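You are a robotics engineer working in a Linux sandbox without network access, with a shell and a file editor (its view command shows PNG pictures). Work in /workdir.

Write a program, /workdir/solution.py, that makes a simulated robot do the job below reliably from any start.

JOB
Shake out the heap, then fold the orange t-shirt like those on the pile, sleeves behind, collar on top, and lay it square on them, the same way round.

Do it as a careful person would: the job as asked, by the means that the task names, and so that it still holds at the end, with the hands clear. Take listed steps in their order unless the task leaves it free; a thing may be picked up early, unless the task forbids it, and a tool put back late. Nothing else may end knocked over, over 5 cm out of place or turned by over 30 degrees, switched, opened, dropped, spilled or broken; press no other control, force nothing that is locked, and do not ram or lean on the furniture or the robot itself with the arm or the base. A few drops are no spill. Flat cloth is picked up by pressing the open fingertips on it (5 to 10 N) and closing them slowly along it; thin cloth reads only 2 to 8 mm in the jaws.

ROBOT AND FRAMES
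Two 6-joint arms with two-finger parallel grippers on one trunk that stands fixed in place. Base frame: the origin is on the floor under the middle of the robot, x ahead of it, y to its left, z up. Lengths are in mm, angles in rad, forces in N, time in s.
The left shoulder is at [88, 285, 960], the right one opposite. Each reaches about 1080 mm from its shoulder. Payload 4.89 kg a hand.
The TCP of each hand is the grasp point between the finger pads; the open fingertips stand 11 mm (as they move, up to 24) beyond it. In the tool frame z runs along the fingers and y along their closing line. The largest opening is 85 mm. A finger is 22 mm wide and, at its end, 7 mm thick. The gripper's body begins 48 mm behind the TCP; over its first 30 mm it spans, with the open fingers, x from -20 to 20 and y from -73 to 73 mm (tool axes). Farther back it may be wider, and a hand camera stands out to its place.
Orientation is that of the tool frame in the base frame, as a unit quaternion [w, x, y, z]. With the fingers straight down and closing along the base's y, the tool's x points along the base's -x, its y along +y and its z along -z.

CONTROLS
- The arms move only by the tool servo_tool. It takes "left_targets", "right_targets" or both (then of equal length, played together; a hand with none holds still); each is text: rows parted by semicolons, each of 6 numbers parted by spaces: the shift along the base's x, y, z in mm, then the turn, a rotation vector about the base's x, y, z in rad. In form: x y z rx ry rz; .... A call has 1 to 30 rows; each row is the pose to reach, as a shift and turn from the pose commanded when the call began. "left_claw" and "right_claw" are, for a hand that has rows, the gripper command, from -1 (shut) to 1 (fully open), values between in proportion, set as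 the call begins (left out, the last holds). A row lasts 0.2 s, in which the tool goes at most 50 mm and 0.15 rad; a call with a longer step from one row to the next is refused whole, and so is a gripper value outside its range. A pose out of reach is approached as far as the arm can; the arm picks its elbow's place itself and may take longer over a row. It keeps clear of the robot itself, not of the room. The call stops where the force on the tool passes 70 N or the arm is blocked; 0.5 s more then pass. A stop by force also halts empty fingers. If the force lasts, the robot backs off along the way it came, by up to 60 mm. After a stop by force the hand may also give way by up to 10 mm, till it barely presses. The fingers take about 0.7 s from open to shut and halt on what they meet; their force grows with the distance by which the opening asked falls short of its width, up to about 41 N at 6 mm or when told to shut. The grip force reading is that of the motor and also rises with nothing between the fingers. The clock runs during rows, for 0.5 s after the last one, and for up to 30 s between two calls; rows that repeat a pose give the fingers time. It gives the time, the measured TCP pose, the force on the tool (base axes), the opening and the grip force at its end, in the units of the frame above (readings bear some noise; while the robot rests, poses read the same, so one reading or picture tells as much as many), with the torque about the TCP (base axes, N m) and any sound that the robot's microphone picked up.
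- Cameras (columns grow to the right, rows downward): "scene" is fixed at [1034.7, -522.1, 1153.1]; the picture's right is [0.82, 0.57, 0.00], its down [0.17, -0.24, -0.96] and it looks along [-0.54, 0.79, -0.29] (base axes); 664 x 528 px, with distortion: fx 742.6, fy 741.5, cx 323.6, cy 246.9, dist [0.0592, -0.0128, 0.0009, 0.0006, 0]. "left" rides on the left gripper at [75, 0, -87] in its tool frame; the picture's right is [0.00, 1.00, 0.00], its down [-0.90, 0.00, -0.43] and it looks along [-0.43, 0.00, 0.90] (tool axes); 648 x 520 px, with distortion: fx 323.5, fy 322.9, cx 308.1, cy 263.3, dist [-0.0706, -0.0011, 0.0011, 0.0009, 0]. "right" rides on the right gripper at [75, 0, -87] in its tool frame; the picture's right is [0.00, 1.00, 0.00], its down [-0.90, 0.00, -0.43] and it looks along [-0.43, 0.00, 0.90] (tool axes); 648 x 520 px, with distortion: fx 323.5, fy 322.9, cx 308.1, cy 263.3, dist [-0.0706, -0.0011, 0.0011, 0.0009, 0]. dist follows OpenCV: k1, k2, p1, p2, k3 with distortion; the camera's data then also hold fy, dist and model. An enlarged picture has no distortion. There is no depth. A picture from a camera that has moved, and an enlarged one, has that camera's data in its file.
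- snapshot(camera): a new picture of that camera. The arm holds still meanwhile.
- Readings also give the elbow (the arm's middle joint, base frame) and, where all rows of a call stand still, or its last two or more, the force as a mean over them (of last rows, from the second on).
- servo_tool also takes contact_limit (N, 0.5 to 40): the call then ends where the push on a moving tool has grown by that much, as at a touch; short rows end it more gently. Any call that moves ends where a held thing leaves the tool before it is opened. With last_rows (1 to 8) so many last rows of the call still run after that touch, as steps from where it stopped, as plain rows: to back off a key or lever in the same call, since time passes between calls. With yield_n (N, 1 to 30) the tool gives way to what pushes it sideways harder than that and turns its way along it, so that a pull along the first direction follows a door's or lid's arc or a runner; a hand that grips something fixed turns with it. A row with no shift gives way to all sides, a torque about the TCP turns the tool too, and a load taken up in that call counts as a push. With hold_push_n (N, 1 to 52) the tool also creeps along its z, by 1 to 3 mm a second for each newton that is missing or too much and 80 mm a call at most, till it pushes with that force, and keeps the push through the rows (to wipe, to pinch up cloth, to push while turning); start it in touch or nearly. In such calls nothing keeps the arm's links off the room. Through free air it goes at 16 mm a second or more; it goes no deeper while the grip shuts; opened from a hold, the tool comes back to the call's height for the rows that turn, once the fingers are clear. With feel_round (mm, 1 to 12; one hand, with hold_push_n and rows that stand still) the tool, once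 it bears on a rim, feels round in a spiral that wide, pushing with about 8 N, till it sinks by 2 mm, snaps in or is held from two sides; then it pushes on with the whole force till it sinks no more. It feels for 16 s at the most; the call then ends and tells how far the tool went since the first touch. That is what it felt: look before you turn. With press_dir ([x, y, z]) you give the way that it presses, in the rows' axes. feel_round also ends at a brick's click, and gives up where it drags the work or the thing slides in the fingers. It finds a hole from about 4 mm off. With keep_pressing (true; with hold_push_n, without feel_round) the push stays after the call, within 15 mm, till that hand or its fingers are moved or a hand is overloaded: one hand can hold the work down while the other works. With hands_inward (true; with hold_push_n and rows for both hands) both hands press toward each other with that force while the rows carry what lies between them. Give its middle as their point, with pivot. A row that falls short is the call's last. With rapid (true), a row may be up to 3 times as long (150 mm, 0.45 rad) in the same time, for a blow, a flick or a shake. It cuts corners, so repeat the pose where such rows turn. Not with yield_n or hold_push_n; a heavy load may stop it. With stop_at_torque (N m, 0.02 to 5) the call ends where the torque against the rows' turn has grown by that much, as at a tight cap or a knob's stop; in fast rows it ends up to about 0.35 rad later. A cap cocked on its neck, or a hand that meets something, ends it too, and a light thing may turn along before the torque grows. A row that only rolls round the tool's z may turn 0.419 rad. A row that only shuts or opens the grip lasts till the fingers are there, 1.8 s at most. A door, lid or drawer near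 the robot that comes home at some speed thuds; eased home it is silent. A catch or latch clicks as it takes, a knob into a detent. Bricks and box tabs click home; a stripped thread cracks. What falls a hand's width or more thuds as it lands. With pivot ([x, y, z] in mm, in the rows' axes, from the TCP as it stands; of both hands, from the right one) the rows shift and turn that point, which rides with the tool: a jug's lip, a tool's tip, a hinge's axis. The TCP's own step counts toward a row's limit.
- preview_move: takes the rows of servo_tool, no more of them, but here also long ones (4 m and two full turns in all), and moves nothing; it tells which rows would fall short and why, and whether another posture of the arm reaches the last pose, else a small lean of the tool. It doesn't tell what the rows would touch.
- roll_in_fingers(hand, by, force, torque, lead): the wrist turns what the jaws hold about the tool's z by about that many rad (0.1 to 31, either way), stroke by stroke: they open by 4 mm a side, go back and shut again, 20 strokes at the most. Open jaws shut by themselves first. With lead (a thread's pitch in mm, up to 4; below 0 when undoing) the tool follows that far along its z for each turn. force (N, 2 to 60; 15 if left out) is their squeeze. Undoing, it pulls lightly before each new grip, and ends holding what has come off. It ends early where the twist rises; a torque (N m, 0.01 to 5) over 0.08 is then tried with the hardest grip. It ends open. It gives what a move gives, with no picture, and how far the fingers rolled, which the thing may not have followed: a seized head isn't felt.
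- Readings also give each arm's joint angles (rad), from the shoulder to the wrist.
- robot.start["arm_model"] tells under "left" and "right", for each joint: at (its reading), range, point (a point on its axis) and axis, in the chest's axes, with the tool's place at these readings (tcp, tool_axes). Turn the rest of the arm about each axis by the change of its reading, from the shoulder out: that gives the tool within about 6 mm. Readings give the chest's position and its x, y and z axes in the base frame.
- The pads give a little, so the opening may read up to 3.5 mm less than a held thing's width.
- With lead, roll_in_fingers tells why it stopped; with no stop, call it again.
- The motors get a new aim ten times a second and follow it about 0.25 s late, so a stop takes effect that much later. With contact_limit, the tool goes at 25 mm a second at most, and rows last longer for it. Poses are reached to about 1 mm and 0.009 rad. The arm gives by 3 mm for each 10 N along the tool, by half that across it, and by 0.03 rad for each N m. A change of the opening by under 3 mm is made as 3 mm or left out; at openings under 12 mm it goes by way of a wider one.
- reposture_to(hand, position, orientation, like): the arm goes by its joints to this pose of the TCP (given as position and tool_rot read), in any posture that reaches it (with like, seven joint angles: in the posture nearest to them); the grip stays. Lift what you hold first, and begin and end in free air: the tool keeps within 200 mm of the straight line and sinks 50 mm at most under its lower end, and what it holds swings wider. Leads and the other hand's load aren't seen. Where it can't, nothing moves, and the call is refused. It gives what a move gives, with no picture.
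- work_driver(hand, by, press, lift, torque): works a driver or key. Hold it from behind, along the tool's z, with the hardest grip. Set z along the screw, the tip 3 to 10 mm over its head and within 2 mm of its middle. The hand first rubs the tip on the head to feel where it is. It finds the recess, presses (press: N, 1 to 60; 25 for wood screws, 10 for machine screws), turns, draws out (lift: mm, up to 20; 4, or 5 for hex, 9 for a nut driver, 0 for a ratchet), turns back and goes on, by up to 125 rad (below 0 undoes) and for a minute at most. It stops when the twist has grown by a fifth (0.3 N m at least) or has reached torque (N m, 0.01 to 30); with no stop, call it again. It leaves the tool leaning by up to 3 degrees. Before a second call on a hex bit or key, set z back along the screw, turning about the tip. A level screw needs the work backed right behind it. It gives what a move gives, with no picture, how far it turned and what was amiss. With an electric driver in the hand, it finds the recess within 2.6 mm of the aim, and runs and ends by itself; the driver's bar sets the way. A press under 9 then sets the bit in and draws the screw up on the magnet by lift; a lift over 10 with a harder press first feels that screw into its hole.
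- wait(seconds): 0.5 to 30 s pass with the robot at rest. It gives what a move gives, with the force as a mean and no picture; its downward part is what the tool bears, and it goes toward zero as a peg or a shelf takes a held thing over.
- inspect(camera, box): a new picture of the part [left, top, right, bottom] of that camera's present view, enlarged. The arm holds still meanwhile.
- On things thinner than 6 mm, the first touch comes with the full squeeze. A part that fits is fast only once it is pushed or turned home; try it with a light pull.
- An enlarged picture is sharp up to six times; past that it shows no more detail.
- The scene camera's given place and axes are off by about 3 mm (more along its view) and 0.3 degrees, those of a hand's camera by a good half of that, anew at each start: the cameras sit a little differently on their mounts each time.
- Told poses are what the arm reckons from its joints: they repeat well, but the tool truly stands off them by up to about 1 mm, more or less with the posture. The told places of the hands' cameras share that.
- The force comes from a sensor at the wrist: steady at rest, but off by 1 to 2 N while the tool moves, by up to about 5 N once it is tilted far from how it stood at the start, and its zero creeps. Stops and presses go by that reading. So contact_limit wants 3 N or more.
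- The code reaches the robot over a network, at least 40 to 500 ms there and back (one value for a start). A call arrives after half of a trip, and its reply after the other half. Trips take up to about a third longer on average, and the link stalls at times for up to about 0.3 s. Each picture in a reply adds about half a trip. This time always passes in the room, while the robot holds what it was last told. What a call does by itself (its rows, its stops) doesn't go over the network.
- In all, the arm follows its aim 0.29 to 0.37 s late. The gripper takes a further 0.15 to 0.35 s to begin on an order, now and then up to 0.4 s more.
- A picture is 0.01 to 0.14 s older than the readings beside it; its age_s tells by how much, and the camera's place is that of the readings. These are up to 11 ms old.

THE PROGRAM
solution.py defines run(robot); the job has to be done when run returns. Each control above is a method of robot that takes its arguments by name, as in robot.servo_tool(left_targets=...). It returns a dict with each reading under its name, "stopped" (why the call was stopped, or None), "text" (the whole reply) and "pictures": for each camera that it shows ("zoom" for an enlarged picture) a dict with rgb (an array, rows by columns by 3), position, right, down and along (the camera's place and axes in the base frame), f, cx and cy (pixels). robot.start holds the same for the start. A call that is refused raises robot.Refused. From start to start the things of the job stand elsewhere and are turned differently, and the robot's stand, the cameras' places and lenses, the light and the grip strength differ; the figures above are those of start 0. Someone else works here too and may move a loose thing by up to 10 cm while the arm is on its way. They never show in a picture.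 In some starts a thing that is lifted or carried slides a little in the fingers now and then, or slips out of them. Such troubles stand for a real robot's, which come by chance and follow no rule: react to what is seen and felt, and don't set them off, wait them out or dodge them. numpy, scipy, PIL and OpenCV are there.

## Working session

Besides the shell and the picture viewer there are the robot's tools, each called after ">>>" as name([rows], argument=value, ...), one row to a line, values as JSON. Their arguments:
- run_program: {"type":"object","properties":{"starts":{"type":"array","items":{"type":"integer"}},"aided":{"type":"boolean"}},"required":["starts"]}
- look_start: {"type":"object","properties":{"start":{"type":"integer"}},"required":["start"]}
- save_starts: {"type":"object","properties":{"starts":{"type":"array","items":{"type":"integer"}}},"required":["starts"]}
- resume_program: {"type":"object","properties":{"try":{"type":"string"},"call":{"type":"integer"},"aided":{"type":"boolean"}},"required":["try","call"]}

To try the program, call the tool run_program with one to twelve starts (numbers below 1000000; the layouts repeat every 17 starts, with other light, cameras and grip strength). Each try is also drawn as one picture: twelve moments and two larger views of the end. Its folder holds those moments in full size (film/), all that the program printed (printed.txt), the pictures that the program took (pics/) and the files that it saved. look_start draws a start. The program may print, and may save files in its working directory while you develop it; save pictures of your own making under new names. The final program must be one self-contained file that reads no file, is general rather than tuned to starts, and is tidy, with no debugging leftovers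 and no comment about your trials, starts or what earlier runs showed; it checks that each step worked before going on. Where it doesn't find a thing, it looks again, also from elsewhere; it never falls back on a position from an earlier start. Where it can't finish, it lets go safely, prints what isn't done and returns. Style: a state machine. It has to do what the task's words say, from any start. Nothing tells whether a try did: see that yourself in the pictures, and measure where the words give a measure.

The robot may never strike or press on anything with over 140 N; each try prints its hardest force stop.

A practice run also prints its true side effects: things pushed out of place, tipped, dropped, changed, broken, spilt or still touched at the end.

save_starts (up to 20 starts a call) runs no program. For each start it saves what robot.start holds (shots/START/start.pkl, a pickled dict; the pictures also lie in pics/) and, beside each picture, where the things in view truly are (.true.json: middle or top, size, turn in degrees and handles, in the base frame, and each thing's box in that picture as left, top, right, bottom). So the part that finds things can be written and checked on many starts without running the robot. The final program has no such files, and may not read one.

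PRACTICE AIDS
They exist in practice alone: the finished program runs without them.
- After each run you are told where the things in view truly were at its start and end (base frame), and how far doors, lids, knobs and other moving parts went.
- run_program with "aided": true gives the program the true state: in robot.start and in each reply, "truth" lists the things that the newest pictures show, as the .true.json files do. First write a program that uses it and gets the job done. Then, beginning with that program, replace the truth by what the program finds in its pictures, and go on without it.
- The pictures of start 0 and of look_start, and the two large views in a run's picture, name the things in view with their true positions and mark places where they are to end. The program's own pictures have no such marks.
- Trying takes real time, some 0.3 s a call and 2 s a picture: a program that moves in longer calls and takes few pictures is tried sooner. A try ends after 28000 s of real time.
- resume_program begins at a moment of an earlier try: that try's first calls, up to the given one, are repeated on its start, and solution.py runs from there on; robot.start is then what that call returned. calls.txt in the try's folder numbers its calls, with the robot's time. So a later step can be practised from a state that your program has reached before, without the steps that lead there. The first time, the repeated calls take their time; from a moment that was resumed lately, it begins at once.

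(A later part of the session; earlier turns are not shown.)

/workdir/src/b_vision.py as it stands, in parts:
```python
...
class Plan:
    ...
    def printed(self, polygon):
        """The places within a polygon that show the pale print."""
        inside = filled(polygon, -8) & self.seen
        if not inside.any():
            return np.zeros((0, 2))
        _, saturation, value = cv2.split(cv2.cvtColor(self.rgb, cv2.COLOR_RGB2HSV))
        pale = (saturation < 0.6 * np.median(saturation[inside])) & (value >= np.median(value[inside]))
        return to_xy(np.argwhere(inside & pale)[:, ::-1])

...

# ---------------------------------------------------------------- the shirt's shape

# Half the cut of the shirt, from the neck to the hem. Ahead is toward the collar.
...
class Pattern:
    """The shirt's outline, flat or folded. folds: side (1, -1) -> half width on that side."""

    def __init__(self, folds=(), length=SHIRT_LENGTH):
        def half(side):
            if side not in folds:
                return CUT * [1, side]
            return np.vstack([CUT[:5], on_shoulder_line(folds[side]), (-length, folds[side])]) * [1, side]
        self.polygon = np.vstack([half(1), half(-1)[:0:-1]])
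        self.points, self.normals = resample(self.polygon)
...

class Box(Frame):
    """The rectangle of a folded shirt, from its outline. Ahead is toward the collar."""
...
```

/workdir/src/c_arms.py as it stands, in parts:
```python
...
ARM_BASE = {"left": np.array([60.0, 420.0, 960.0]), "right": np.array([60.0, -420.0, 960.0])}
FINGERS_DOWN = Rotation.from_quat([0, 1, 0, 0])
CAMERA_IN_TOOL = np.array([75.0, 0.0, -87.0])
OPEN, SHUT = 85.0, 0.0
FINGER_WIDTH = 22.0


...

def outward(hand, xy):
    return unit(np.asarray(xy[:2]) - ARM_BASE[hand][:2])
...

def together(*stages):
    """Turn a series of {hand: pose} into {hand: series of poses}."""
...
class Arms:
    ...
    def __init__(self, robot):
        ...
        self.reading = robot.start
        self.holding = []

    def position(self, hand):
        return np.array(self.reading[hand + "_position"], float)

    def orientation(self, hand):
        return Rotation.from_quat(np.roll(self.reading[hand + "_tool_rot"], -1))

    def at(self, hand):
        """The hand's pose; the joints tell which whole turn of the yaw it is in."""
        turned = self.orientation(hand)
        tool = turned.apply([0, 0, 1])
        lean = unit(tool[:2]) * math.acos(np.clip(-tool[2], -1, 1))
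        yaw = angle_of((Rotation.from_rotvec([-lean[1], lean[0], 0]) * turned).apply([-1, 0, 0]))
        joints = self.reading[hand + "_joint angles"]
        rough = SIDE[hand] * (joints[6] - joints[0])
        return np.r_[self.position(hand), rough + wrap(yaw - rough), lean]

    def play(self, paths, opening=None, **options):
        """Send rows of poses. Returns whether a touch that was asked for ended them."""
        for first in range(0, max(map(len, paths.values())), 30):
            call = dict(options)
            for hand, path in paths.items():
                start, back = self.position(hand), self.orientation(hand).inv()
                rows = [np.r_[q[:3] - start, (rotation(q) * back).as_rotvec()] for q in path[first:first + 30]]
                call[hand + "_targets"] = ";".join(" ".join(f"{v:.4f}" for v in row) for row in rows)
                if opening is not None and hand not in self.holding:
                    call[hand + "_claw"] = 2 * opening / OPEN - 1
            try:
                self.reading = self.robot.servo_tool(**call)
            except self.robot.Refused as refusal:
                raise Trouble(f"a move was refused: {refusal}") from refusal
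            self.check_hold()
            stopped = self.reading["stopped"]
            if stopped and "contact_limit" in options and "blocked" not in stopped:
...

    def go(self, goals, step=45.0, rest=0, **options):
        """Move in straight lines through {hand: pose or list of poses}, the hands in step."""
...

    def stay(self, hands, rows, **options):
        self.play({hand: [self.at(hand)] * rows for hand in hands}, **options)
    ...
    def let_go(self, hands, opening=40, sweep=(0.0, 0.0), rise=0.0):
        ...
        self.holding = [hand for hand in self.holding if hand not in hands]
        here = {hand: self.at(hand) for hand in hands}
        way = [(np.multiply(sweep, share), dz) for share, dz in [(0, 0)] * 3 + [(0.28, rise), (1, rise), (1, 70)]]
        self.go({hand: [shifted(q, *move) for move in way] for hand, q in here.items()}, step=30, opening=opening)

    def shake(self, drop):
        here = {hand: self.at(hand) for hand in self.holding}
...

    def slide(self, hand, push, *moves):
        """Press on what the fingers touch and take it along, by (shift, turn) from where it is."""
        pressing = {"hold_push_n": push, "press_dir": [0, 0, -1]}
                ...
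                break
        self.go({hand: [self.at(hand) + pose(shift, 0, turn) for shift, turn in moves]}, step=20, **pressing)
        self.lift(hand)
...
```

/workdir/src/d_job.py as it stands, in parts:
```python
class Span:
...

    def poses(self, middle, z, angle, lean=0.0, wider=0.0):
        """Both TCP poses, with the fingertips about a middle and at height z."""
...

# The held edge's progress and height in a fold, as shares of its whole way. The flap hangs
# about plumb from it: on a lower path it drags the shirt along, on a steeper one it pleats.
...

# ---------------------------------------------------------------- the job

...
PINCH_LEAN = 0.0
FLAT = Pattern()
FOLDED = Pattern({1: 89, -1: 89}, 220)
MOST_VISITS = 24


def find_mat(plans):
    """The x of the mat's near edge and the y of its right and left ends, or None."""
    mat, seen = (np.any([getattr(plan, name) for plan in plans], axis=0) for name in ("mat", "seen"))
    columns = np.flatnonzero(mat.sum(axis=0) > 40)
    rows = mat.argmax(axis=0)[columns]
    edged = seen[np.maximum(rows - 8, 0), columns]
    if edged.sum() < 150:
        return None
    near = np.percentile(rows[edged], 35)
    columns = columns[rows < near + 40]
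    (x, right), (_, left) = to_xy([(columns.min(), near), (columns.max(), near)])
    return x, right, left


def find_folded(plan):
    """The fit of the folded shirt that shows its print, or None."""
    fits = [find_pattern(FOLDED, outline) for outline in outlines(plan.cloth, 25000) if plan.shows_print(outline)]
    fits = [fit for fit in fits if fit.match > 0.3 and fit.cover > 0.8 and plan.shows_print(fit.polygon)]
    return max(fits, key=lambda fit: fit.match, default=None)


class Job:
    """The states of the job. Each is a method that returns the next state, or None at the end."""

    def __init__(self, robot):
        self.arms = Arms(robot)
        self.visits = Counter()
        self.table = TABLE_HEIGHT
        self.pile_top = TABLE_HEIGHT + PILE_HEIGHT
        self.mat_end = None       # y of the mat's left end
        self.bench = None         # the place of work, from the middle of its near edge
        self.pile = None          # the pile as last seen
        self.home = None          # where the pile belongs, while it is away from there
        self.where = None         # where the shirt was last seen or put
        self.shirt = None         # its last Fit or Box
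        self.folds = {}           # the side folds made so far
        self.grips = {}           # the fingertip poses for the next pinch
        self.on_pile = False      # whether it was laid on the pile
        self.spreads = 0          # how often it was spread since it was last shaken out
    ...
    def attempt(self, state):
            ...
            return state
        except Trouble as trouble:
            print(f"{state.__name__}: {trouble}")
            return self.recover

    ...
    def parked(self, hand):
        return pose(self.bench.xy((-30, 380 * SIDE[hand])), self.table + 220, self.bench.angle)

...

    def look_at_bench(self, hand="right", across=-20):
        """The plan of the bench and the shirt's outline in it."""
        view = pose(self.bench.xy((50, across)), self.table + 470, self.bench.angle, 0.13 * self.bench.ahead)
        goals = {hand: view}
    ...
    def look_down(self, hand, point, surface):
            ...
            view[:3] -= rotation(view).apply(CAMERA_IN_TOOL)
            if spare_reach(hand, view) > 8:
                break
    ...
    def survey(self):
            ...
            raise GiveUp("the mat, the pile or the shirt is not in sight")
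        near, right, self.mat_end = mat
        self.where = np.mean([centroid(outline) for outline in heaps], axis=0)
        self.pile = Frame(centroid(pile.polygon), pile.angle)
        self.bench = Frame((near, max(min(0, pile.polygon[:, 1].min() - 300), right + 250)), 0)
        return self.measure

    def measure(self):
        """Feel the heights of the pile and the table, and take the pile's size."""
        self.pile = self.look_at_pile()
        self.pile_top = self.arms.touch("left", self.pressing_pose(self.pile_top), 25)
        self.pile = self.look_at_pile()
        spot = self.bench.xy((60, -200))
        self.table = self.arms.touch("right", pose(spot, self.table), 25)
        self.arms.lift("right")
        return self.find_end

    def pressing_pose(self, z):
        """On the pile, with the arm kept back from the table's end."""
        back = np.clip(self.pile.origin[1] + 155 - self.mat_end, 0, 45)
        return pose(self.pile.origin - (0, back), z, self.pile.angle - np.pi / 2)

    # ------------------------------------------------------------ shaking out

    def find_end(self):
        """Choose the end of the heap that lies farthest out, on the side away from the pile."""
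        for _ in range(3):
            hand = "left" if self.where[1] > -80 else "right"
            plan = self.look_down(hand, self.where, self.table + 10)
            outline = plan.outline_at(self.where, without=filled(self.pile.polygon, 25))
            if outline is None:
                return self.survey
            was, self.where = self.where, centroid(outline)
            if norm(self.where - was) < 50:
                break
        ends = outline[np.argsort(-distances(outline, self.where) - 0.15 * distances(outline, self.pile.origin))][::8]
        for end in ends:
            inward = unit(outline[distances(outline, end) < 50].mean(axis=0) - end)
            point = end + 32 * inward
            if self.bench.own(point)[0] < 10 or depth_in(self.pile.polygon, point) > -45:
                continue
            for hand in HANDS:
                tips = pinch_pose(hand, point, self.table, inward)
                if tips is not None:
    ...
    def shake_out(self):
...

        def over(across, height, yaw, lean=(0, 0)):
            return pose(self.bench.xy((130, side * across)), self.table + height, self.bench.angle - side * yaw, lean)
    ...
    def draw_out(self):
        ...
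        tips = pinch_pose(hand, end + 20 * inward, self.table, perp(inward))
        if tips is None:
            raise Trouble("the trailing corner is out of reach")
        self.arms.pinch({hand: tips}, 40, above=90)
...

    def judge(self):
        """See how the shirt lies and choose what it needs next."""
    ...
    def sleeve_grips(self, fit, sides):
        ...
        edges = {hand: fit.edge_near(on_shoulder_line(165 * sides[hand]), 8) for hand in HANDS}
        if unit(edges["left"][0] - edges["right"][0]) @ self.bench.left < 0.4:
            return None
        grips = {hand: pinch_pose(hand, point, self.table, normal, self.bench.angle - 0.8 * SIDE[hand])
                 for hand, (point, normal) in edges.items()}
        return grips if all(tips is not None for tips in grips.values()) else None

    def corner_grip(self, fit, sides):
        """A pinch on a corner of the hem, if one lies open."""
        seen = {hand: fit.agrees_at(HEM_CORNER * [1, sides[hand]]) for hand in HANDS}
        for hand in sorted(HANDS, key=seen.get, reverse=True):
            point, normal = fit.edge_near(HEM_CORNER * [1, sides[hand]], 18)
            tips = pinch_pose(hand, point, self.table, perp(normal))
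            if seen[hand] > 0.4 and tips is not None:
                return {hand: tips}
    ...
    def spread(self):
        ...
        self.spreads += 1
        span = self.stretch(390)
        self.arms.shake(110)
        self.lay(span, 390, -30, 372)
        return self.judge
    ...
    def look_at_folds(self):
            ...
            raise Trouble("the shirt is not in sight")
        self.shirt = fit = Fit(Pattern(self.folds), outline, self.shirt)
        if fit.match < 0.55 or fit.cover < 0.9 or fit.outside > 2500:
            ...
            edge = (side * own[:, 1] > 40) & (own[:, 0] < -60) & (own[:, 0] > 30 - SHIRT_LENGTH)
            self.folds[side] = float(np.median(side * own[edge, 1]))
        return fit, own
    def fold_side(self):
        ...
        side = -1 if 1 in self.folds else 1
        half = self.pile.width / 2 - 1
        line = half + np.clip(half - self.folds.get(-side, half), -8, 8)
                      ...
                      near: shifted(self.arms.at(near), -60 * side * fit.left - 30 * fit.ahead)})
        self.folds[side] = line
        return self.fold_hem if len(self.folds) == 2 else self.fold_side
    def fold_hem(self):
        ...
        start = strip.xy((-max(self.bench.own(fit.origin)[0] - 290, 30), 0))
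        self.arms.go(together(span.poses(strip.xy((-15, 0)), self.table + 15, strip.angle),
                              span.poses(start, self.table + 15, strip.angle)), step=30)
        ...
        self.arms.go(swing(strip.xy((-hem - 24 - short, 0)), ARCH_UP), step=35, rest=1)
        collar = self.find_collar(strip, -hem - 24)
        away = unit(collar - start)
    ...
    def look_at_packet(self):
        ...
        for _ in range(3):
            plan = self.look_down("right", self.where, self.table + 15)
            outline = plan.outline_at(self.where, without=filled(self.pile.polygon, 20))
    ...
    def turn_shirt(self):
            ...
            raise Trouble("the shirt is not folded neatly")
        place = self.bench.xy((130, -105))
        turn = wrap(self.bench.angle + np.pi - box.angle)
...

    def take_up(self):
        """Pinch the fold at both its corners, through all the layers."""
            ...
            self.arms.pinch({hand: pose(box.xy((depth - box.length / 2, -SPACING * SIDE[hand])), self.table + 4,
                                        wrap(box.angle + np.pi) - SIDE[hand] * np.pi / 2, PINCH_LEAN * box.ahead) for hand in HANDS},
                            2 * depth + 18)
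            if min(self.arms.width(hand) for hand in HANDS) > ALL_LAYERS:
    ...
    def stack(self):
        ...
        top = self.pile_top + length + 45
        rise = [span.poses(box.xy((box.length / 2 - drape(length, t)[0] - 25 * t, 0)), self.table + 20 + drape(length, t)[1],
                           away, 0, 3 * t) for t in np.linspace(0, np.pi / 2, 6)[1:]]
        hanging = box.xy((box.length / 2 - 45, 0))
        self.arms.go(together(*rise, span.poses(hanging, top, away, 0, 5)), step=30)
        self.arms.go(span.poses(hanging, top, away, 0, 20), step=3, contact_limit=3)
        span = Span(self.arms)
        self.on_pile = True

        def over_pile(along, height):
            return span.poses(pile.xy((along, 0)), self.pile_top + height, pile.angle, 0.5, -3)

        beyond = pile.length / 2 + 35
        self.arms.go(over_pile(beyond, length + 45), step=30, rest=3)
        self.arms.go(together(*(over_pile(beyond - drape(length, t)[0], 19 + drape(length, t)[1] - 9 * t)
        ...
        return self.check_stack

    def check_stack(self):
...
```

```bash
cd /workdir; cat > tmp/model2.py <<'EOF'
__name__='x'; exec(open('/workdir/tmp/model.py').read())
def span(name,mid,z,a,lean=(0,0)):
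    F=Frame(mid,a)
    for h,l in zip(HANDS,lean): need(name,h,pose(F.xy((0,SIDE[h]*72)),z,a-SIDE[h]*np.pi/2,l*F.ahead))
for c,a in (((740,200),-15),((735,190),0)):
    P=Frame(c,math.radians(a)); print('packet',c,a)
    need('turn','right',pose(c,T+22,0))
    span('pinch',P.xy((94,0)),T+4,P.angle); span('hang',P.xy((-65,0)),T+290,P.angle)
for c in ((495,310),(510,280),(530,260),(552,276)):
  for a in (90,100):
    P=Frame(c,math.radians(a)); print('pile',c,a)
    span('beyond',P.xy((145,0)),T+290,P.angle,(0,0.5)); span('touch',P.xy((135,0)),T+240,P.angle,(0,0.5)); span('end',P.xy((-81,0)),T+59,P.angle,(0,0.5)); span('swept',P.xy((-121,0)),T+130,P.angle,(0,0.5))
EOF
python3 tmp/model2.py | sed 's/np.float64//'
```

```text
packet (740, 200) -15
turn                   r [740, 200, 752] reach 5 clear 162 link 0 -> 
pinch                  l [849, 245, 734] reach 119 clear 53 link 0 -> 
pinch                  r [812, 106, 734] reach 8 clear 210 link 0 -> 
hang                   l [696, 286, 1020] reach 190 clear 82 link 0 -> 
hang                   r [659, 147, 1020] reach 32 clear 209 link 0 -> 
packet (735, 190) 0
turn                   r [735, 190, 752] reach 15 clear 166 link 0 -> 
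pinch                  l [829, 262, 734] reach 142 clear 58 link 0 -> 
pinch                  r [829, 118, 734] reach -13 clear 208 link 0 -> ((0.09), 35, [0.07, 0.05])
hang                   l [670, 262, 1020] reach 207 clear 91 link 0 -> 
hang                   r [670, 118, 1020] reach 43 clear 224 link 0 -> 
pile (495, 310) 90
beyond                 l [423, 455, 1020] reach 413 clear 149 link 0 -> 
beyond                 r [567, 455, 1020] reach -23 clear 118 link 0 -> ((0.12), 60, [0.06, 0.6])
touch                  l [423, 445, 970] reach 453 clear 150 link 0 -> 
touch                  r [567, 445, 970] reach -1 clear 113 link 0 -> ((0.03), 60, [0.02, 0.53])
end                    l [423, 229, 789] reach 514 clear 33 link 3 -> 
end                    r [567, 229, 789] reach 197 clear 163 link 3 -> 
swept                  l [423, 189, 860] reach 466 clear 7 link 3 -> ((0.06), -90, [0.0, -0.06])
swept                  r [567, 189, 860] reach 217 clear 179 link 3 -> 
pile (495, 310) 100
beyond                 l [399, 440, 1020] reach 428 clear 149 link 0 -> 
beyond                 r [541, 465, 1020] reach -31 clear 118 link 0 -> ((0.15), 61, [-0.02, 0.62])
touch                  l [401, 430, 970] reach 468 clear 151 link 0 -> 
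touch                  r [542, 455, 970] reach -10 clear 112 link 0 -> ((0.06), 61, [-0.06, 0.54])
end                    l [438, 218, 789] reach 495 clear 32 link 3 -> 
end                    r [580, 243, 789] reach 162 clear 187 link 3 -> 
swept                  l [445, 178, 860] reach 444 clear 16 link 3 -> 
swept                  r [587, 203, 860] reach 176 clear 205 link 3 -> 
pile (510, 280) 90
beyond                 l [438, 425, 1020] reach 404 clear 154 link 0 -> 
beyond                 r [582, 425, 1020] reach -8 clear 122 link 0 -> ((0.06), 58, [0.03, 0.55])
touch                  l [438, 415, 970] reach 442 clear 156 link 0 -> 
touch                  r [582, 415, 970] reach 14 clear 139 link 0 -> 
end                    l [438, 199, 789] reach 486 clear 22 link 3 -> 
end                    r [582, 199, 789] reach 208 clear 186 link 3 -> 
swept                  l [438, 159, 860] reach 439 clear 3 link 3 -> ((0.06), -149, [-0.05, -0.03])
swept                  r [582, 159, 860] reach 227 clear 204 link 3 -> 
pile (510, 280) 100
beyond                 l [414, 410, 1020] reach 420 clear 155 link 0 -> 
beyond                 r [556, 435, 1020] reach -15 clear 121 link 0 -> ((0.09), 60, [-0.04, 0.57])
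touch                  l [416, 400, 970] reach 458 clear 151 link 3 -> 
touch                  r [557, 425, 970] reach 6 clear 130 link 0 -> 
end                    l [453, 188, 789] reach 467 clear 26 link 3 -> 
end                    r [595, 213, 789] reach 172 clear 208 link 3 -> 
swept                  l [460, 148, 860] reach 416 clear 19 link 3 -> 
swept                  r [602, 173, 860] reach 184 clear 228 link 3 -> 
pile (530, 260) 90
beyond                 l [458, 405, 1020] reach 391 clear 159 link 0 -> 
beyond                 r [602, 405, 1020] reach -4 clear 127 link 0 -> ((0.06), 57, [0.03, 0.55])
touch                  l [458, 395, 970] reach 427 clear 161 link 3 -> 
touch                  r [602, 395, 970] reach 18 clear 147 link 0 -> 
end                    l [458, 179, 789] reach 459 clear 26 link 3 -> 
end                    r [602, 179, 789] reach 207 clear 210 link 3 -> 
swept                  l [458, 139, 860] reach 413 clear 15 link 3 -> 
swept                  r [602, 139, 860] reach 224 clear 228 link 3 -> 
pile (530, 260) 100
beyond                 l [434, 390, 1020] reach 406 clear 149 link 3 -> 
beyond                 r [576, 415, 1020] reach -11 clear 126 link 0 -> ((0.06), 58, [-0.06, 0.54])
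touch                  l [436, 380, 970] reach 443 clear 142 link 3 -> 
touch                  r [577, 405, 970] reach 10 clear 139 link 0 -> 
end                    l [473, 168, 789] reach 440 clear 35 link 3 -> 
end                    r [615, 193, 789] reach 170 clear 222 link 0 -> 
swept                  l [480, 128, 860] reach 390 clear 35 link 3 -> 
swept                  r [622, 153, 860] reach 181 clear 252 link 3 -> 
pile (552, 276) 90
beyond                 l [480, 421, 1020] reach 376 clear 158 link 0 -> 
beyond                 r [624, 421, 1020] reach -29 clear 127 link 0 -> ((0.15), 56, [0.08, 0.62])
touch                  l [480, 411, 970] reach 411 clear 159 link 0 -> 
touch                  r [624, 411, 970] reach -8 clear 124 link 0 -> ((0.06), 56, [0.03, 0.55])
end                    l [480, 195, 789] reach 447 clear 50 link 3 -> 
end                    r [624, 195, 789] reach 179 clear 221 link 0 -> 
swept                  l [480, 155, 860] reach 404 clear 38 link 3 -> 
swept                  r [624, 155, 860] reach 197 clear 237 link 3 -> 
pile (552, 276) 100
beyond                 l [456, 406, 1020] reach 392 clear 159 link 0 -> 
beyond                 r [598, 431, 1020] reach -36 clear 125 link 0 -> ((0.18), 58, [0.01, 0.64])
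touch                  l [458, 396, 970] reach 428 clear 161 link 0 -> 
touch                  r [599, 421, 970] reach -15 clear 122 link 0 -> ((0.09), 57, [-0.04, 0.57])
end                    l [495, 184, 789] reach 429 clear 59 link 3 -> 
end                    r [637, 209, 789] reach 143 clear 214 link 0 -> 
swept                  l [502, 144, 860] reach 381 clear 58 link 3 -> 
swept                  r [644, 169, 860] reach 154 clear 243 link 0 -> 
```

```bash
cd /workdir; grep -h -A2 '== fold_side' runs/04[05]_start*/log.txt | grep -A2 -v '{' | grep fit | head -40 | awk '{print $2,$3,$5,$6,$7}' | tr '\n' ';'; echo; python3 - <<'EOF'
import re
def sub(path, old, new, count=1):
    s=open(path).read()
    assert old in s, old
    open(path,'w').write(s.replace(old,new,count))
B='/workdir/src/b_vision.py'; C='/workdir/src/c_arms.py'
sub(B,'''# ---------------------------------------------------------------- the shirt's shape
''','''def find_mat(plans):
    """The x of the mat's near edge and the y of its right and left ends, or None."""
    mat, seen = (np.any([getattr(plan, name) for plan in plans], axis=0) for name in ("mat", "seen"))
    columns = np.flatnonzero(mat.sum(axis=0) > 40)
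    rows = mat.argmax(axis=0)[columns]
    edged = seen[np.maximum(rows - 8, 0), columns]
    if edged.sum() < 150:
        return None
    near = np.percentile(rows[edged], 35)
    columns = columns[rows < near + 40]
    (x, right), (_, left) = to_xy([(columns.min(), near), (columns.max(), near)])
    return x, right, left


def find_bare_spot(plans, point):
    """The place nearest to a point where the mat is bare for a hand's width around."""
    mat, cloth = (np.any([getattr(plan, name) for plan in plans], axis=0) for name in ("mat", "cloth"))
    bare = to_xy(np.argwhere(cv2.erode((mat & ~cloth).astype(np.uint8), disk(54)))[:, ::-1])
    return bare[np.argmin(distances(bare, point))]


def find_posts(pictures, table, edge):
    """Upright posts short of the table's edge: places that look dark at every height in every picture."""
    dark = np.zeros(GRID_SIZE, bool)
    dark[:int((edge - GRID_CORNER[0]) / CELL)] = True
    for picture in pictures:
        limit = 0.5 * np.median(picture["rgb"].max(axis=2))
        for height in table + np.arange(-60, 181, 60):
            plan = Plan(picture, height)
            dark &= plan.seen & (plan.rgb.max(axis=2) < limit)
    return [centroid(outline) for outline in outlines(dark, 20)]


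# ---------------------------------------------------------------- the shirt's shape
''')
sub(B,'''    """The shirt's outline, flat or folded. folds: side (1, -1) -> half width on that side."""

    def __init__(self, folds=(), length=SHIRT_LENGTH):
        def half(side):
            if side not in folds:
                return CUT * [1, side]
            return np.vstack([CUT[:5], on_shoulder_line(folds[side]), (-length, folds[side])]) * [1, side]
''','''    """The shirt's outline, flat or folded. folds: side (1, -1) -> half width at that shoulder."""

    def __init__(self, folds=(), length=SHIRT_LENGTH, taper=0.0):
        def half(side):
            if side not in folds:
                return CUT * [1, side]
            return np.vstack([CUT[:5], on_shoulder_line(folds[side]), (-length, folds[side] - taper)]) * [1, side]
''')
sub(B,'''        inside = filled(polygon, -8) & self.seen
        if not inside.any():
            return np.zeros((0, 2))
        _, saturation, value = cv2.split(cv2.cvtColor(self.rgb, cv2.COLOR_RGB2HSV))
        pale = (saturation < 0.6 * np.median(saturation[inside])) & (value >= np.median(value[inside]))
        return to_xy(np.argwhere(inside & pale)[:, ::-1])''','''        within = filled(polygon, -8) & self.seen
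        if not within.any():
            return np.zeros((0, 2))
        _, saturation, value = cv2.split(cv2.cvtColor(self.rgb, cv2.COLOR_RGB2HSV))
        pale = (saturation < 0.6 * np.median(saturation[within])) & (value >= np.median(value[within]))
        return to_xy(np.argwhere(within & pale)[:, ::-1])''')
sub(B,'''class Box(Frame):''','''FLAT = Pattern()
FOLDED = Pattern({1: 89, -1: 89}, 220)


def find_folded(plan):
    """The fit of the folded shirt that shows its print, or None."""
    fits = [find_pattern(FOLDED, outline) for outline in outlines(plan.cloth, 25000) if plan.shows_print(outline)]
    fits = [fit for fit in fits if fit.match > 0.3 and fit.cover > 0.8 and plan.shows_print(fit.polygon)]
    return max(fits, key=lambda fit: fit.match, default=None)


class Box(Frame):''')

s=open(C).read()
a=s.index('def outward(hand, xy):'); b=s.index('def together(')
s=s[:a]+'''def bearing(hand, xy):
    return angle_of(xy[:2] - ARM_BASE[hand][:2])


def posture(hand, q):
    """How much farther the arm could stretch at a TCP pose, and points along its links seen from above."""
    base, turned = ARM_BASE[hand], rotation(q)
    tool = turned.apply([0, 0, 1])
    wrist = q[:3] - TOOL_LENGTH * tool
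    distance = norm((wrist - base)[:2])
    if distance < 200:
        return -1.0, wrist[None, :2]
    plane = Frame(base[:2], bearing(hand, wrist) + SIDE[hand] * math.asin(SIDESTEP / distance))
    joint = wrist - WRIST_LINK * unit(np.cross(tool, [*plane.left, 0]))
    out, up = plane.own(joint[:2])[0], joint[2] - base[2]
    span = math.hypot(out, up)
    bend = math.acos(np.clip((UPPER_ARM ** 2 + span ** 2 - FOREARM ** 2) / (2 * UPPER_ARM * span), -1, 1))
    elbow, inward = UPPER_ARM * math.cos(math.atan2(up, out) + bend), -SIDE[hand] * SIDESTEP
    corners = np.vstack([plane.xy([(0, inward), (elbow, inward), (elbow, 0), (out, 0), (out, inward)]),
                         wrist[:2], q[:2], q[:2] + 0.7 * turned.apply(CAMERA_IN_TOOL)[:2]])
    return UPPER_ARM + FOREARM - span, np.linspace(corners[:-1], corners[1:], 15).reshape(-1, 2)


'''+s[b:]
s=s.replace('''FINGERS_DOWN =''','''UPPER_ARM, FOREARM, WRIST_LINK, TOOL_LENGTH = 425.0, 392.0, 100.0, 242.0
SIDESTEP = 134.0             # the upper arm and the wrist lie so far inward of the forearm
POST_CLEARANCE = 80.0        # from the middle of a link to the middle of a post
FINGERS_DOWN =''').replace('FINGER_WIDTH = 22.0\n','')
s=s.replace('''        self.holding = []

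''','''        self.holding = []
        self.posts = []

    def room(self, hand, q):
        """How much the arm has to spare at a TCP pose, in reach and beside the posts."""
        spare, links = posture(hand, q)
        return min([spare] + [distances(links, post).min() - POST_CLEARANCE for post in self.posts])

    def within_reach(self, hand, q):
        """A TCP pose, leaned about the fingertips as little as the reach and the posts allow."""
        tips = behind(q, gap=-2 * finger_length(SHUT))
        ways = bearing(hand, q) + np.array([0, 0.6, -0.6, 1.2, -1.2, 1.8, -1.8] if self.posts else [0])
        for lean in np.arange(0, 1.6, 0.02):
            for way in ways:
                leaned = behind(tips + pose((0, 0), 0, 0, lean * heading(way)))
                if self.room(hand, leaned) > 4:
                    return leaned
        raise Trouble(f"a place is out of the {hand} hand's reach")

    def pinch_pose(self, hand, xy, z, closing, near_yaw=None):
        """A fingertip pose that closes about along a line and leans only square to it, or None."""
        outward = bearing(hand, xy)
        near_yaw = outward if near_yaw is None else near_yaw
        wanted = near_yaw + wrap(2 * (angle_of(closing) - np.pi / 2 - near_yaw)) / 2
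        for give in np.linspace(0, 1, 6):
            yaw = wanted + give * wrap(2 * (outward - wanted)) / 2
            way = heading(yaw) * np.sign(math.cos(yaw - outward))
            for lean in np.arange(0, 0.25 + 0.4 * give, 0.02):
                tips = pose(xy, z, yaw, lean * way)
                if self.room(hand, behind(tips, 30)) > 8:
                    return tips
        return None

''',1)
a=s.index('    def go(self'); b=s.index('    def stay(self')
s=s[:a]+'''    def rows(self, goals, step):
        """Rows along straight lines through {hand: pose or list of poses}, the hands in step."""
        stops = {hand: [self.at(hand)] + [self.within_reach(hand, q) for q in np.atleast_2d(goal)]
                 for hand, goal in goals.items()}
        paths = {hand: [] for hand in goals}
        for k in range(1, max(map(len, stops.values()))):
            legs = {hand: (q[min(k - 1, len(q) - 1)], q[min(k, len(q) - 1)]) for hand, q in stops.items()}
            count = max(max(norm((b - a)[:3]) / step, math.hypot(b[3] - a[3], norm((b - a)[4:])) / 0.12)
                        for a, b in legs.values())
            for hand, (a, b) in legs.items():
                paths[hand] += list(np.linspace(a, b, max(math.ceil(count), 1) + 1)[1:])
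        return paths

    def go(self, goals, step=45.0, rest=0, **options):
        """Move through {hand: pose or list of poses}. Near posts every row is kept clear of them."""
        paths = self.rows(goals, step)
        if self.posts:
            paths = self.rows(paths, step + 2)
        return self.play({hand: path + path[-1:] * rest for hand, path in paths.items()}, **options)

'''+s[b:]
a=s.index('        here = {hand: self.at(hand) for hand in hands}\n        way ='); b=s.index('    def shake(')
s=s[:a]+'''        self.stay(hands, 1, opening=opening)
        way = [(np.multiply(sweep, share), dz) for share, dz in ((0.28, rise), (1, rise), (1, 70))]
        self.go({hand: [shifted(self.at(hand), *move) for move in way] for hand in hands}, step=30)

'''+s[b:]
open(C,'w').write(s)
EOF
```

```text
m0.80 c0.99 a-2 [1100, -13];m0.80 c0.98 a-3 [1097, -15];m0.78 c0.98 a4 [1048, 16];m0.88 c0.99 a4 [1047, 18];m0.78 c0.98 a0 [1052, 10];m0.77 c0.98 a-1 [1051, 8];m0.79 c0.98 a0 [1048, 6];m0.80 c0.97 a-2 [1046, 1];m0.82 c0.97 a0 [1048, -12];m0.84 c0.97 a-1 [1046, -11];m0.86 c0.98 a0 [1040, 2];m0.84 c0.97 a-1 [1038, 3];m0.81 c0.99 a-1 [1041, 7];m0.80 c0.98 a-2 [1040, 7];m0.81 c0.98 a0 [1042, -8];m0.92 c0.99 a0 [1040, -5];m0.79 c0.98 a-4 [1047, -21];m0.78 c0.97 a-6 [1044, -26];m0.77 c0.98 a-2 [1096, 0];m0.79 c0.97 a-2 [1099, -4];m0.81 c0.99 a0 [1041, 5];m0.82 c0.99 a-2 [1037, 3];m0.79 c0.97 a0 [1054, 10];m0.79 c0.97 a-2 [1053, 4];m0.80 c0.97 a-3 [1042, -32];m0.80 c0.98 a-4 [1040, -29];m0.76 c0.97 a-2 [1047, -14];m0.68 c0.94 a-4 [1047, -22];m0.82 c0.98 a-1 [1048, 8];m0.81 c0.98 a-2 [1046, 7];m0.84 c0.98 a0 [1048, 0];m0.82 c0.97 a0 [1044, 1];m0.76 c0.97 a0 [1043, 13];m0.77 c0.96 a0 [1042, 13];m0.77 c0.98 a-3 [1043, -57];m0.75 c0.96 a-4 [1042, -59];m0.78 c0.97 a0 [1052, 13];m0.79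 c0.97 a-1 [1051, 14];m0.78 c0.98 a0 [1098, 10];m0.81 c0.98 a-2 [1097, 11];
```

```bash
cd /workdir; python3 - <<'EOF'
D='/workdir/src/d_job.py'
s=open(D).read()
def sub(old,new,count=1):
    global s
    assert old in s, old
    s=s.replace(old,new,count)
def between(a,b,new):
    global s
    i=s.index(a); j=s.index(b,i); s=s[:i]+new+s[j:]

between('    def poses(self, middle','# The held edge','''    def poses(self, middle, z, angle, wider=0.0, leans=(0.0, 0.0)):
        """Both TCP poses, with the fingertips about a middle and at height z."""
        frame = Frame(middle, angle)
        return {hand: behind(pose(frame.xy((0, SIDE[hand] * (self.gap + wider) / 2)), z,
                                  angle + self.yaws[hand], lean * frame.ahead)) for hand, lean in zip(HANDS, leans)}


''')
between('# ---------------------------------------------------------------- the job','class Job:','''# ---------------------------------------------------------------- the place of work

class Bench(Frame):
    """Where each step is done. The shirt is spread with its hem near the origin and its collar ahead.

    eye           the hand whose camera looks over the bench
    parking       where each hand waits
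    trails        for each hand that may shake the shirt, from where to where it then trails it
    drawing       the axes along which the shirt is drawn out
    sleeve_hands  the hand that takes the sleeve in each side fold
    hem_pull      how far short of its flat place, and how high, the hem is held to draw the shirt nearer
    packet        where the folded shirt is taken up, with its fold ahead
    stacking      where the pile stands to receive it
    leans         how the left and the right hand lean as they lay it on the pile
    pile_aside    where the pile waits meanwhile, if it is in the way
    shirt_aside   where the shirt is put down after trouble
    """


class SideBench(Bench):
    """The robot faces the table's long side: there is room beside the pile, in reach of both hands."""

    def __init__(self, near, right, pile):
        super().__init__((near, max(min(0, pile.polygon[:, 1].min() - 300), right + 250)), 0)
        self.eye = "right"
        self.parking = {hand: self.xy((-30, 380 * SIDE[hand])) for hand in HANDS}
        self.trails = {hand: self.xy([(130, -280 * SIDE[hand]), (130, 235 * SIDE[hand])]) for hand in HANDS}
        self.drawing = Frame(self.origin, 0)
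        self.sleeve_hands = {1: "left", -1: "right"}
        self.hem_pull = (0, 15)
        self.packet = Frame(self.xy((130, -105)), 0)
        self.stacking = self.xy((150, 160))
        self.leans = (0.5, 0.5)
        self.pile_aside = None
        self.shirt_aside = self.xy((150, -170))


class EndBench(Bench):
    """The table's end lies before the left arm, and the right hand reaches only round its near corner."""

    def __init__(self, near, right):
        corner = Frame((near, right), 0)
        super().__init__(corner.xy((114, 174)), 0.25)
        self.eye = "left"
        self.parking = {"left": corner.xy((70, 490)), "right": corner.xy((180, -220))}
        self.trails = {"left": corner.xy([(355, 50), (305, 535)])}
        self.drawing = Frame(corner.xy((170, 275)), -0.26)
        self.sleeve_hands = {1: "left", -1: "left"}
        self.hem_pull = (115, 200)
        self.packet = Frame(corner.xy((405, 105)), -0.2)
        self.stacking = corner.xy((160, 215))
        self.leans = (0.0, 0.5)
        self.pile_aside = corner.xy((105, 565))
        self.shirt_aside = corner.xy((430, 150))


# ---------------------------------------------------------------- the job

TABLE_HEIGHT, PILE_HEIGHT = 730.0, 42.0      # first guesses; both are felt before they matter
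BENCH_VIEW = [90, 0, 530, 353]               # the part of a hand's picture that is clear of the fingers
SPACING = 68.0                               # how far from its middle each hand grips the folded shirt
TAPER = 8.0                                  # the side folds run inward toward the hem, which ends hidden
ALL_LAYERS = 4.8                             # the least opening with the whole fold in the jaws
MOST_VISITS = 24


''')
sub('''        self.mat_end = None       # y of the mat's left end
        self.bench = None         # the place of work, from the middle of its near edge
        self.pile = None          # the pile as last seen
        self.home = None          # where the pile belongs, while it is away from there
''','''        self.mat = None           # x of the mat's near edge, y of its right and left ends
        self.bench = None         # the place of work
        self.pile = None          # the pile as last seen
        self.home = None          # where the pile belongs, once it has been moved
        self.fetched = False      # whether it stands on the bench
''')
sub('''        self.grips = {}           # the fingertip poses for the next pinch
''','''        self.grips = {}           # the fingertip poses for the next touch or pinch
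''')
sub('''        except Trouble as trouble:
            print(f"{state.__name__}: {trouble}")
            return self.recover''','''        except (Trouble, ValueError) as trouble:
            print(f"{state.__name__}: {trouble}")
            return self.recover''')
sub('pose(self.bench.xy((-30, 380 * SIDE[hand])), self.table + 220','pose(self.bench.parking[hand], self.table + 220')
sub('''    def look_at_bench(self, hand="right", across=-20):
        """The plan of the bench and the shirt's outline in it."""
        view = pose(self.bench.xy((50, across)), self.table''','''    def out_of_the_way(self, hand):
        return shifted(self.parked(hand), (-60, 100 * SIDE[hand]), 50)

    def on_table(self, point):
        near, right, _ = self.mat
        return point[0] > near + 10 and point[1] > right

    def look_at_bench(self, hand=None, aside=20):
        """The plan of the bench and the shirt's outline in it."""
        hand = hand or self.bench.eye
        view = pose(self.bench.xy((50, aside * SIDE[hand])), self.table''')
sub('if spare_reach(hand, view) > 8:','if posture(hand, view)[0] > 8:')
between('        near, right, self.mat_end = mat','    # ------------------------------------------------------------ shaking out','''        self.where = np.mean([centroid(outline) for outline in heaps], axis=0)
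        self.pile = Box(pile.polygon, pile.angle)
        if self.bench is not None:
            return self.make_room
        near, right, _ = self.mat = mat
        if right > -150:
            self.bench, self.arms.posts = EndBench(near, right), find_posts(pictures[-2:], self.table, near - 20)
        else:
            self.bench = SideBench(near, right, pile)
        hand = self.bench.eye
        self.grips = {hand: pose(find_bare_spot(plans, self.bench.xy((60, 200 * SIDE[hand]))), self.table)}
        return self.measure

    def measure(self):
        """Feel the heights of the pile and the table, and take the pile's size."""
        self.pile = self.look_at_pile()
        self.pile_top = self.arms.touch("left", self.pressing_pose(self.pile_top), 25)
        self.pile = self.look_at_pile()
        ((hand, tips),) = self.grips.items()
        self.table = self.arms.touch(hand, tips, 25)
        self.arms.lift(hand)
        return self.make_room

    def make_room(self):
        """Slide the pile off the bench, if it stands there."""
        place = self.home if self.bench.pile_aside is None else self.bench.pile_aside
        if place is not None:
            self.pile = self.look_at_pile()
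            if norm(self.pile.origin - place) > 25:
                self.move_pile(place, self.pile_top)
                return self.make_room
        self.fetched = False
        return self.find_end

    def pressing_pose(self, z):
        """On the pile, with the arm kept back from the mat's left end."""
        back = np.clip(self.pile.origin[1] + 155 - self.mat[2], 0, 45)
        return pose(self.pile.origin - (0, back), z, self.pile.angle - np.pi / 2)

    def move_pile(self, place, top):
        """Slide the pile to a place. Returns the height at which its top was felt."""
        if self.home is None:
            self.home = self.pile.origin
        shift = place - self.pile.origin
        top = self.arms.touch("left", self.pressing_pose(top), 32)
        self.arms.slide("left", 14, shift + 9 * unit(shift))
        self.pile.origin = place
        return top

''')
sub('''            if self.bench.own(point)[0] < 10 or depth_in(self.pile.polygon, point) > -45:
                continue
            for hand in HANDS:
                tips = pinch_pose(''','''            if not self.on_table(point) or depth_in(self.pile.polygon, point) > -45:
                continue
            for hand in self.bench.trails:
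                tips = self.arms.pinch_pose(''')
between('        def over(across, height','    def judge(self)','''        start, end = self.bench.trails[hand]

        def over(share, height, yaw, lean=(0, 0)):
            return pose(start + share * (end - start), self.table + height, self.bench.angle - side * yaw, lean)

        self.arms.go({hand: [pose(here[:2], max(here[2], self.table + 220), here[3]), over(0.66, 570, 0.4)],
                      OTHER[hand]: self.out_of_the_way(OTHER[hand])}, opening=OPEN)
        self.arms.shake(80)
        self.arms.go({hand: over(0, 550, 0.5, (0.4, -0.5 * side))}, rest=2)
        self.arms.go({hand: [over(0.06, 410, 0.5), over(0.54, 170, 0.4), over(1, 45, 0.3)]}, step=40)
        self.where, self.spreads = (start + end) / 2, 0
        return self.draw_out

    def draw_out(self):
        """Take the trailing corner too, pull the shirt taut between the hands and lay it out."""
        (holder,) = self.arms.holding
        hand = OTHER[holder]
        _, outline = self.look_at_bench(hand, 120)
        if outline is None:
            raise Trouble("the trailing corner is not in sight")
        end = outline[np.argmax(distances(outline, self.arms.position(holder)[:2]))]
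        inward = unit(outline[distances(outline, end) < 50].mean(axis=0) - end)
        tips = self.arms.pinch_pose(hand, end + 20 * inward, self.table, perp(inward))
        if tips is None or not self.on_table(tips):
            raise Trouble("the trailing corner is out of reach")
        self.arms.pinch({hand: tips}, 40, above=90)
        span = self.stretch(self.bench.drawing, 290)
        if span.gap < 370 and hand in self.bench.trails:
            self.arms.let_go([holder])
            return self.shake_out
        self.lay(span, self.bench.drawing, 290, 355, 35)
        return self.judge

    def stretch(self, axes, hanging):
        """Lift what both hands hold over the bench and move them apart till it is taut."""
        span, middle, z = Span(self.arms), axes.xy((150, 0)), self.table + hanging + 36
        self.arms.go(together(span.poses(0.7 * span.middle + 0.3 * middle, self.table + 146, span.angle),
                              span.poses(middle, z, axes.angle)), step=40)
        for _ in range(4):
            if self.arms.go(Span(self.arms).poses(middle, z, axes.angle, wider=70), contact_limit=3):
                break
        span = Span(self.arms)
        span.gap -= 6
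        return span

    def lay(self, span, axes, hanging, start, end):
        """Lower hanging cloth while drawing it from one depth on the bench to another."""
        def at(depth, height):
            return span.poses(axes.xy((depth, 0)), self.table + height, axes.angle)

        way = np.sign(end - start)
        self.arms.go(at(start, hanging + 36), step=40, rest=2)
        self.arms.go(together(at(start + 20 * way, hanging - 34), at(end - 30 * way, 39), at(end, 14)), step=35)
        self.arms.let_go(HANDS)
        self.where = axes.xy((170, 0))

''')
sub('''        if unit(edges["left"][0] - edges["right"][0]) @ self.bench.left < 0.4:
            return None
        grips = {hand: pinch_pose(''','''        if unit(edges["left"][0] - edges["right"][0])[1] < 0.4:
            return None
        grips = {hand: self.arms.pinch_pose(''')
sub('''        return grips if all(tips is not None for tips in grips.values()) else None''','''        return grips if all(tips is not None and self.on_table(tips) for tips in grips.values()) else None''')
sub('''        seen = {hand: fit.agrees_at(HEM_CORNER * [1, sides[hand]]) for hand in HANDS}
        for hand in sorted(HANDS, key=seen.get, reverse=True):''','''        seen = {hand: fit.agrees_at(HEM_CORNER * [1, sides[hand]]) for hand in self.bench.trails}
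        for hand in sorted(seen, key=seen.get, reverse=True):''')
sub('''            tips = pinch_pose(hand, point, self.table, perp(normal))
            if seen[hand] > 0.4 and tips is not None:''','''            tips = self.arms.pinch_pose(hand, point, self.table, perp(normal))
            if seen[hand] > 0.4 and tips is not None and self.on_table(tips):''')
sub('''        span = self.stretch(390)
        self.arms.shake(110)
        self.lay(span, 390, -30, 372)''','''        span = self.stretch(self.bench, 390)
        self.arms.shake(110)
        self.lay(span, self.bench, 390, -30, 372)''')
sub('Fit(Pattern(self.folds), outline, self.shirt)','Fit(Pattern(self.folds, taper=TAPER), outline, self.shirt)')
sub('float(np.median(side * own[edge, 1]))','float(np.median(own[edge] @ (-TAPER / SHIRT_LENGTH, side)))')
between('        half = self.pile.width / 2 - 1','        self.folds[side] = line','''        half = self.pile.width / 2 + 1
        line = half + np.clip(half - self.folds.get(-side, half), -8, 8)
        far = self.bench.sleeve_hands[side]
        near = OTHER[far]
        tip = own[np.argmax(own @ unit((0.3, side)))]
        corners = {far: (tip - (12, 14 * side), 12, 0.3, 16), near: (fit.hem_corner(side) + (25, -8 * side), 8, 0.4, 10)}
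        tips, paths = {}, {}
        for hand, (corner, depth, lean, lands) in corners.items():
            point = inside(fit.outline, fit.xy(corner), depth)
            lean = self.arms.within_reach(hand, behind(pose(point, self.table, fit.angle, lean * fit.ahead)))[4:]
            tips[hand] = pose(point, self.table, angle_of(lean), lean)
            way = 2 * (fit.own(point) @ (-TAPER / SHIRT_LENGTH, side) - line - 1.5)
            paths[hand] = [behind(shifted(tips[hand], -side * fit.left * way * share, lands * share + way * height))
                           for share, height in ARCH_UP + ARCH_DOWN]
        self.arms.pinch(tips, 26)
        self.arms.go(paths, step=25)
        self.arms.let_go(HANDS, 30)
        self.arms.go({far: shifted(self.arms.at(far), 260 * SIDE[far] * fit.left, 60),
                      near: shifted(self.arms.at(near), 60 * SIDE[near] * fit.left - 30 * fit.ahead)})
''')
between('        self.arms.go(together(span.poses(strip.xy((-15, 0))','        collar = self.find_collar','''        spared, height = self.bench.hem_pull
        self.arms.go(together(span.poses(strip.xy((-15, 0)), self.table + 15, strip.angle),
                              span.poses(start + spared * strip.ahead, self.table + height, strip.angle)), step=30)

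        def swing(end, part):
            way = norm(end - start)
            return together(*(span.poses(start + (end - start) * share, self.table + 15 + 8 * share + way * height,
                                         angle_of(end - start)) for share, height in part if share * way > spared + 20))

        short = np.clip(2 * self.pile.length + hem + 12, 14, 22)
        strip = Frame(start, strip.angle)
        self.arms.go(swing(strip.xy((-hem - 24 - short, 0)), ARCH_UP), step=35, rest=1)
''')
sub('plan = self.look_down("right", self.where, self.table + 15)','plan = self.look_down(self.bench.eye, self.where, self.table + 15)')
between('        place = self.bench.xy((130, -105))','    def take_up(self)','''        place = self.bench.packet
        turn = wrap(place.angle + np.pi - box.angle)
        if abs(turn) < 0.2 and norm(place.origin - box.origin) < 22:
            return self.fetch_pile
        self.park("left")
        self.arms.touch("right", pose(box.origin, self.table + 22, self.bench.angle - turn / 2), 24)
        self.arms.slide("right", 3, place.origin - box.origin, turn)
        self.where, self.shirt = place.origin, Frame(place.origin, box.angle + turn)
        return self.turn_shirt

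    # ------------------------------------------------------------ stacking

    def fetch_pile(self):
        """Slide the pile to where both hands reach over it."""
        self.pile = self.look_at_pile()
        if norm(self.pile.origin - self.bench.stacking) < 22:
            return self.take_up
        self.fetched = True
        self.move_pile(self.bench.stacking, self.pile_top)
        return self.fetch_pile

''')
sub('''wrap(box.angle + np.pi) - SIDE[hand] * np.pi / 2, PINCH_LEAN * box.ahead) for hand in HANDS},
                            2 * depth + 18)''','''wrap(box.angle + np.pi) - SIDE[hand] * np.pi / 2) for hand in HANDS},
                            2 * depth + 18)''')
between('        rise = [span.poses(box.xy','    def check_stack','''        rise = [span.poses(box.xy((box.length / 2 - drape(length, t)[0] - 25 * t, 0)),
                           self.table + 20 + drape(length, t)[1], away, 3 * t) for t in np.linspace(0, np.pi / 2, 6)[1:]]
        hanging = box.xy((box.length / 2 - 45, 0))
        self.arms.go(together(*rise, span.poses(hanging, top, away, 5)), step=30)
        self.arms.go(span.poses(hanging, top, away, 20), step=3, contact_limit=3)
        span, leans = Span(self.arms), np.array(self.bench.leans)
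        beyond, turn = pile.length / 2 + 35, wrap(pile.angle - away)
        self.on_pile = True
        self.arms.go(together(*(span.poses(hanging + share * (pile.xy((beyond, 0)) - hanging), top, away + share * turn,
                                           -3, share * leans) for share in np.linspace(0, 1, 7)[1:])), step=30, rest=3)

        def over_pile(along, height):
            return span.poses(pile.xy((along, 0)), self.pile_top + height, away + turn, -3, leans)

        self.arms.go(together(*(over_pile(beyond - drape(length, t)[0], 19 + drape(length, t)[1] - 9 * t)
                                for t in np.linspace(1.45, 0, 8)), over_pile(32 - pile.length / 2, 18)), step=25)
        self.arms.let_go(HANDS, 30, sweep=-40 * pile.ahead, rise=8)
        return self.check_stack

''')
sub('''        if np.abs(box.size - self.pile.size).max() > 22 or box.sticks_out > 13 or abs(across) > 18 or not -66 < along < -22:
''','''        square = np.abs(box.size - self.pile.size).max() < 22 and box.sticks_out < 13
        if not square or abs(across) > 16 or abs(along + 41) > 11:
''')
sub('norm(box.origin - self.home) > 20:\n            return self.return_stack','norm(box.origin - self.home) > 12:\n            return self.return_stack')
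between('        pile_in_use = self.on_pile','    def clear_pile','''        pile_in_use = self.on_pile or self.fetched
        if arms.holding:
            return self.put_aside if pile_in_use or arms.holding[0] not in self.bench.trails else self.shake_out
        arms.let_go(HANDS, OPEN)
        if pile_in_use:
            return self.clear_pile
        return self.judge if self.visits["find_end"] else self.survey

''')
sub('"""Take off what lies on or against the pile, then slide the pile back to its place."""','"""Take off what lies on or against the pile."""')
sub('tips = pinch_pose("left", end + 25','tips = self.arms.pinch_pose("left", end + 25')
between('''            self.pile = self.look_at_pile()
            if self.home is None or norm''','''        if tips is None:
            raise GiveUp("the shirt lies out''','''            return self.make_room
''')
between('        here, self.where = self.arms.at(hand), self.bench.xy((150, -170))','        self.arms.let_go([hand], OPEN)','''        here, self.where = self.arms.at(hand), self.bench.shirt_aside
        self.arms.go({hand: [pose(here[:2], self.table + 560, here[3]), pose(self.where, self.table + 560),
                             pose(self.where, self.table + 110)],
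                      OTHER[hand]: self.out_of_the_way(OTHER[hand])}, opening=OPEN)
''')
sub('''        for step in (self.put_down, self.put_pile_back, lambda: self.park(*HANDS)):
''','''        if self.bench is None:
            return
        for step in (self.put_down, self.put_pile_back, lambda: self.park(*HANDS)):
''')
open(D,'w').write(s)

C='/workdir/src/c_arms.py'; s=open(C).read()
sub('''    def slide(self, hand, push, *moves):
        """Press on what the fingers touch and take it along, by (shift, turn) from where it is."""''','''    def slide(self, hand, push, shift, turn=0.0):
        """Press on what the fingers touch and take it along by a shift and a turn."""''')
sub('self.go({hand: [self.at(hand) + pose(shift, 0, turn) for shift, turn in moves]}, step=20','self.go({hand: self.at(hand) + pose(shift, 0, turn)}, step=20')
open(C,'w').write(s)

H='/workdir/src/hook.py'; s=open(H).read()
sub("{k:_pack(v) for k,v in self.__dict__.items() if k!='arms'}","{'posts':self.arms.posts,**{k:_pack(v) for k,v in self.__dict__.items() if k!='arms'}}")
sub("            _N[0]=int(","            job.arms.posts=job.__dict__.pop('posts',[])\n            _N[0]=int(")
sub("class _Spy:","""_play=Arms.play
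def _pl(self,paths,*a,**k):
    if self.posts:
        c=[min(distances(posture(h,q)[1],p).min()-70 for q in path for p in self.posts) for h,path in paths.items()]
        if min(c)<25: log('   post clearance',list(paths),I(c),I(self.posts))
    return _play(self,paths,*a,**k)
Arms.play=_pl
class _Spy:""")
sub("            _N[0]=int(_os","            _N[0]=int(_os")
open(H,'w').write(s)
EOF
tmp/mk.sh "STOP={'recover':2}; LIMIT=900"; python3 - <<'EOF'
exec(open('/workdir/tmp/off.py').read())
import time
for r,names in (('045_start3',('013_left','014_right','017_left','018_right')),('045_start6',('013_left','014_right','017_left','018_right'))):
    ps=[pic(f'/workdir/runs/{r}/pics/{n}.png') for n in names]; t=time.time()
    plans=[Plan(p,730) for p in ps]; m=find_mat(plans); b=EndBench(*m[:2])
    print(m,find_posts(ps[-2:],730,m[0]-20),find_bare_spot(plans,b.xy((60,200))),time.time()-t)
for d in sorted(glob.glob('/workdir/runs/045_start[5-7][0-9]')):
    ps=[pic(p) for p in sorted(glob.glob(d+'/pics/*.png')) if '/000' not in p][:2]
    plans=[Plan(p,730) for p in ps]; m=find_mat(plans); print(d[-7:],m,find_bare_spot(plans,np.array([m[0]+60,-200])))
EOF
```

```text
(np.float64(336.0), np.float64(96.0), np.float64(574.0)) [array([281.52688172, 152.14516129])] [458. 478.] 0.46698832511901855
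(np.float64(336.0), np.float64(94.0), np.float64(572.0)) [array([281.89583333, 149.3125    ])] [408. 518.] 0.45390796661376953
start56 (np.float64(592.0), np.float64(-568.0), np.float64(610.0)) [ 652. -200.]
start66 (np.float64(596.0), np.float64(-572.0), np.float64(706.0)) [ 656. -200.]
start68 (np.float64(590.0), np.float64(-570.0), np.float64(612.0)) [ 650. -200.]
start69 (np.float64(592.0), np.float64(-572.0), np.float64(760.0)) [ 652. -200.]
start70 (np.float64(592.0), np.float64(-570.0), np.float64(664.0)) [ 652. -200.]
start72 (np.float64(594.0), np.float64(-572.0), np.float64(664.0)) [ 654. -200.]
start73 (np.float64(596.0), np.float64(-570.0), np.float64(612.0)) [ 656. -200.]
start76 (np.float64(594.0), np.float64(-574.0), np.float64(562.0)) [ 654. -200.]
start77 (np.float64(594.0), np.float64(-568.0), np.float64(662.0)) [ 654. -200.]
start78 (np.float64(642.0), np.float64(-590.0), np.float64(708.0)) [ 702. -200.]
```

```bash
cd /workdir; tmp/mk.sh "STOP={'recover':1,'judge':7}; LIMIT=700"
```

```text
(no output)
```

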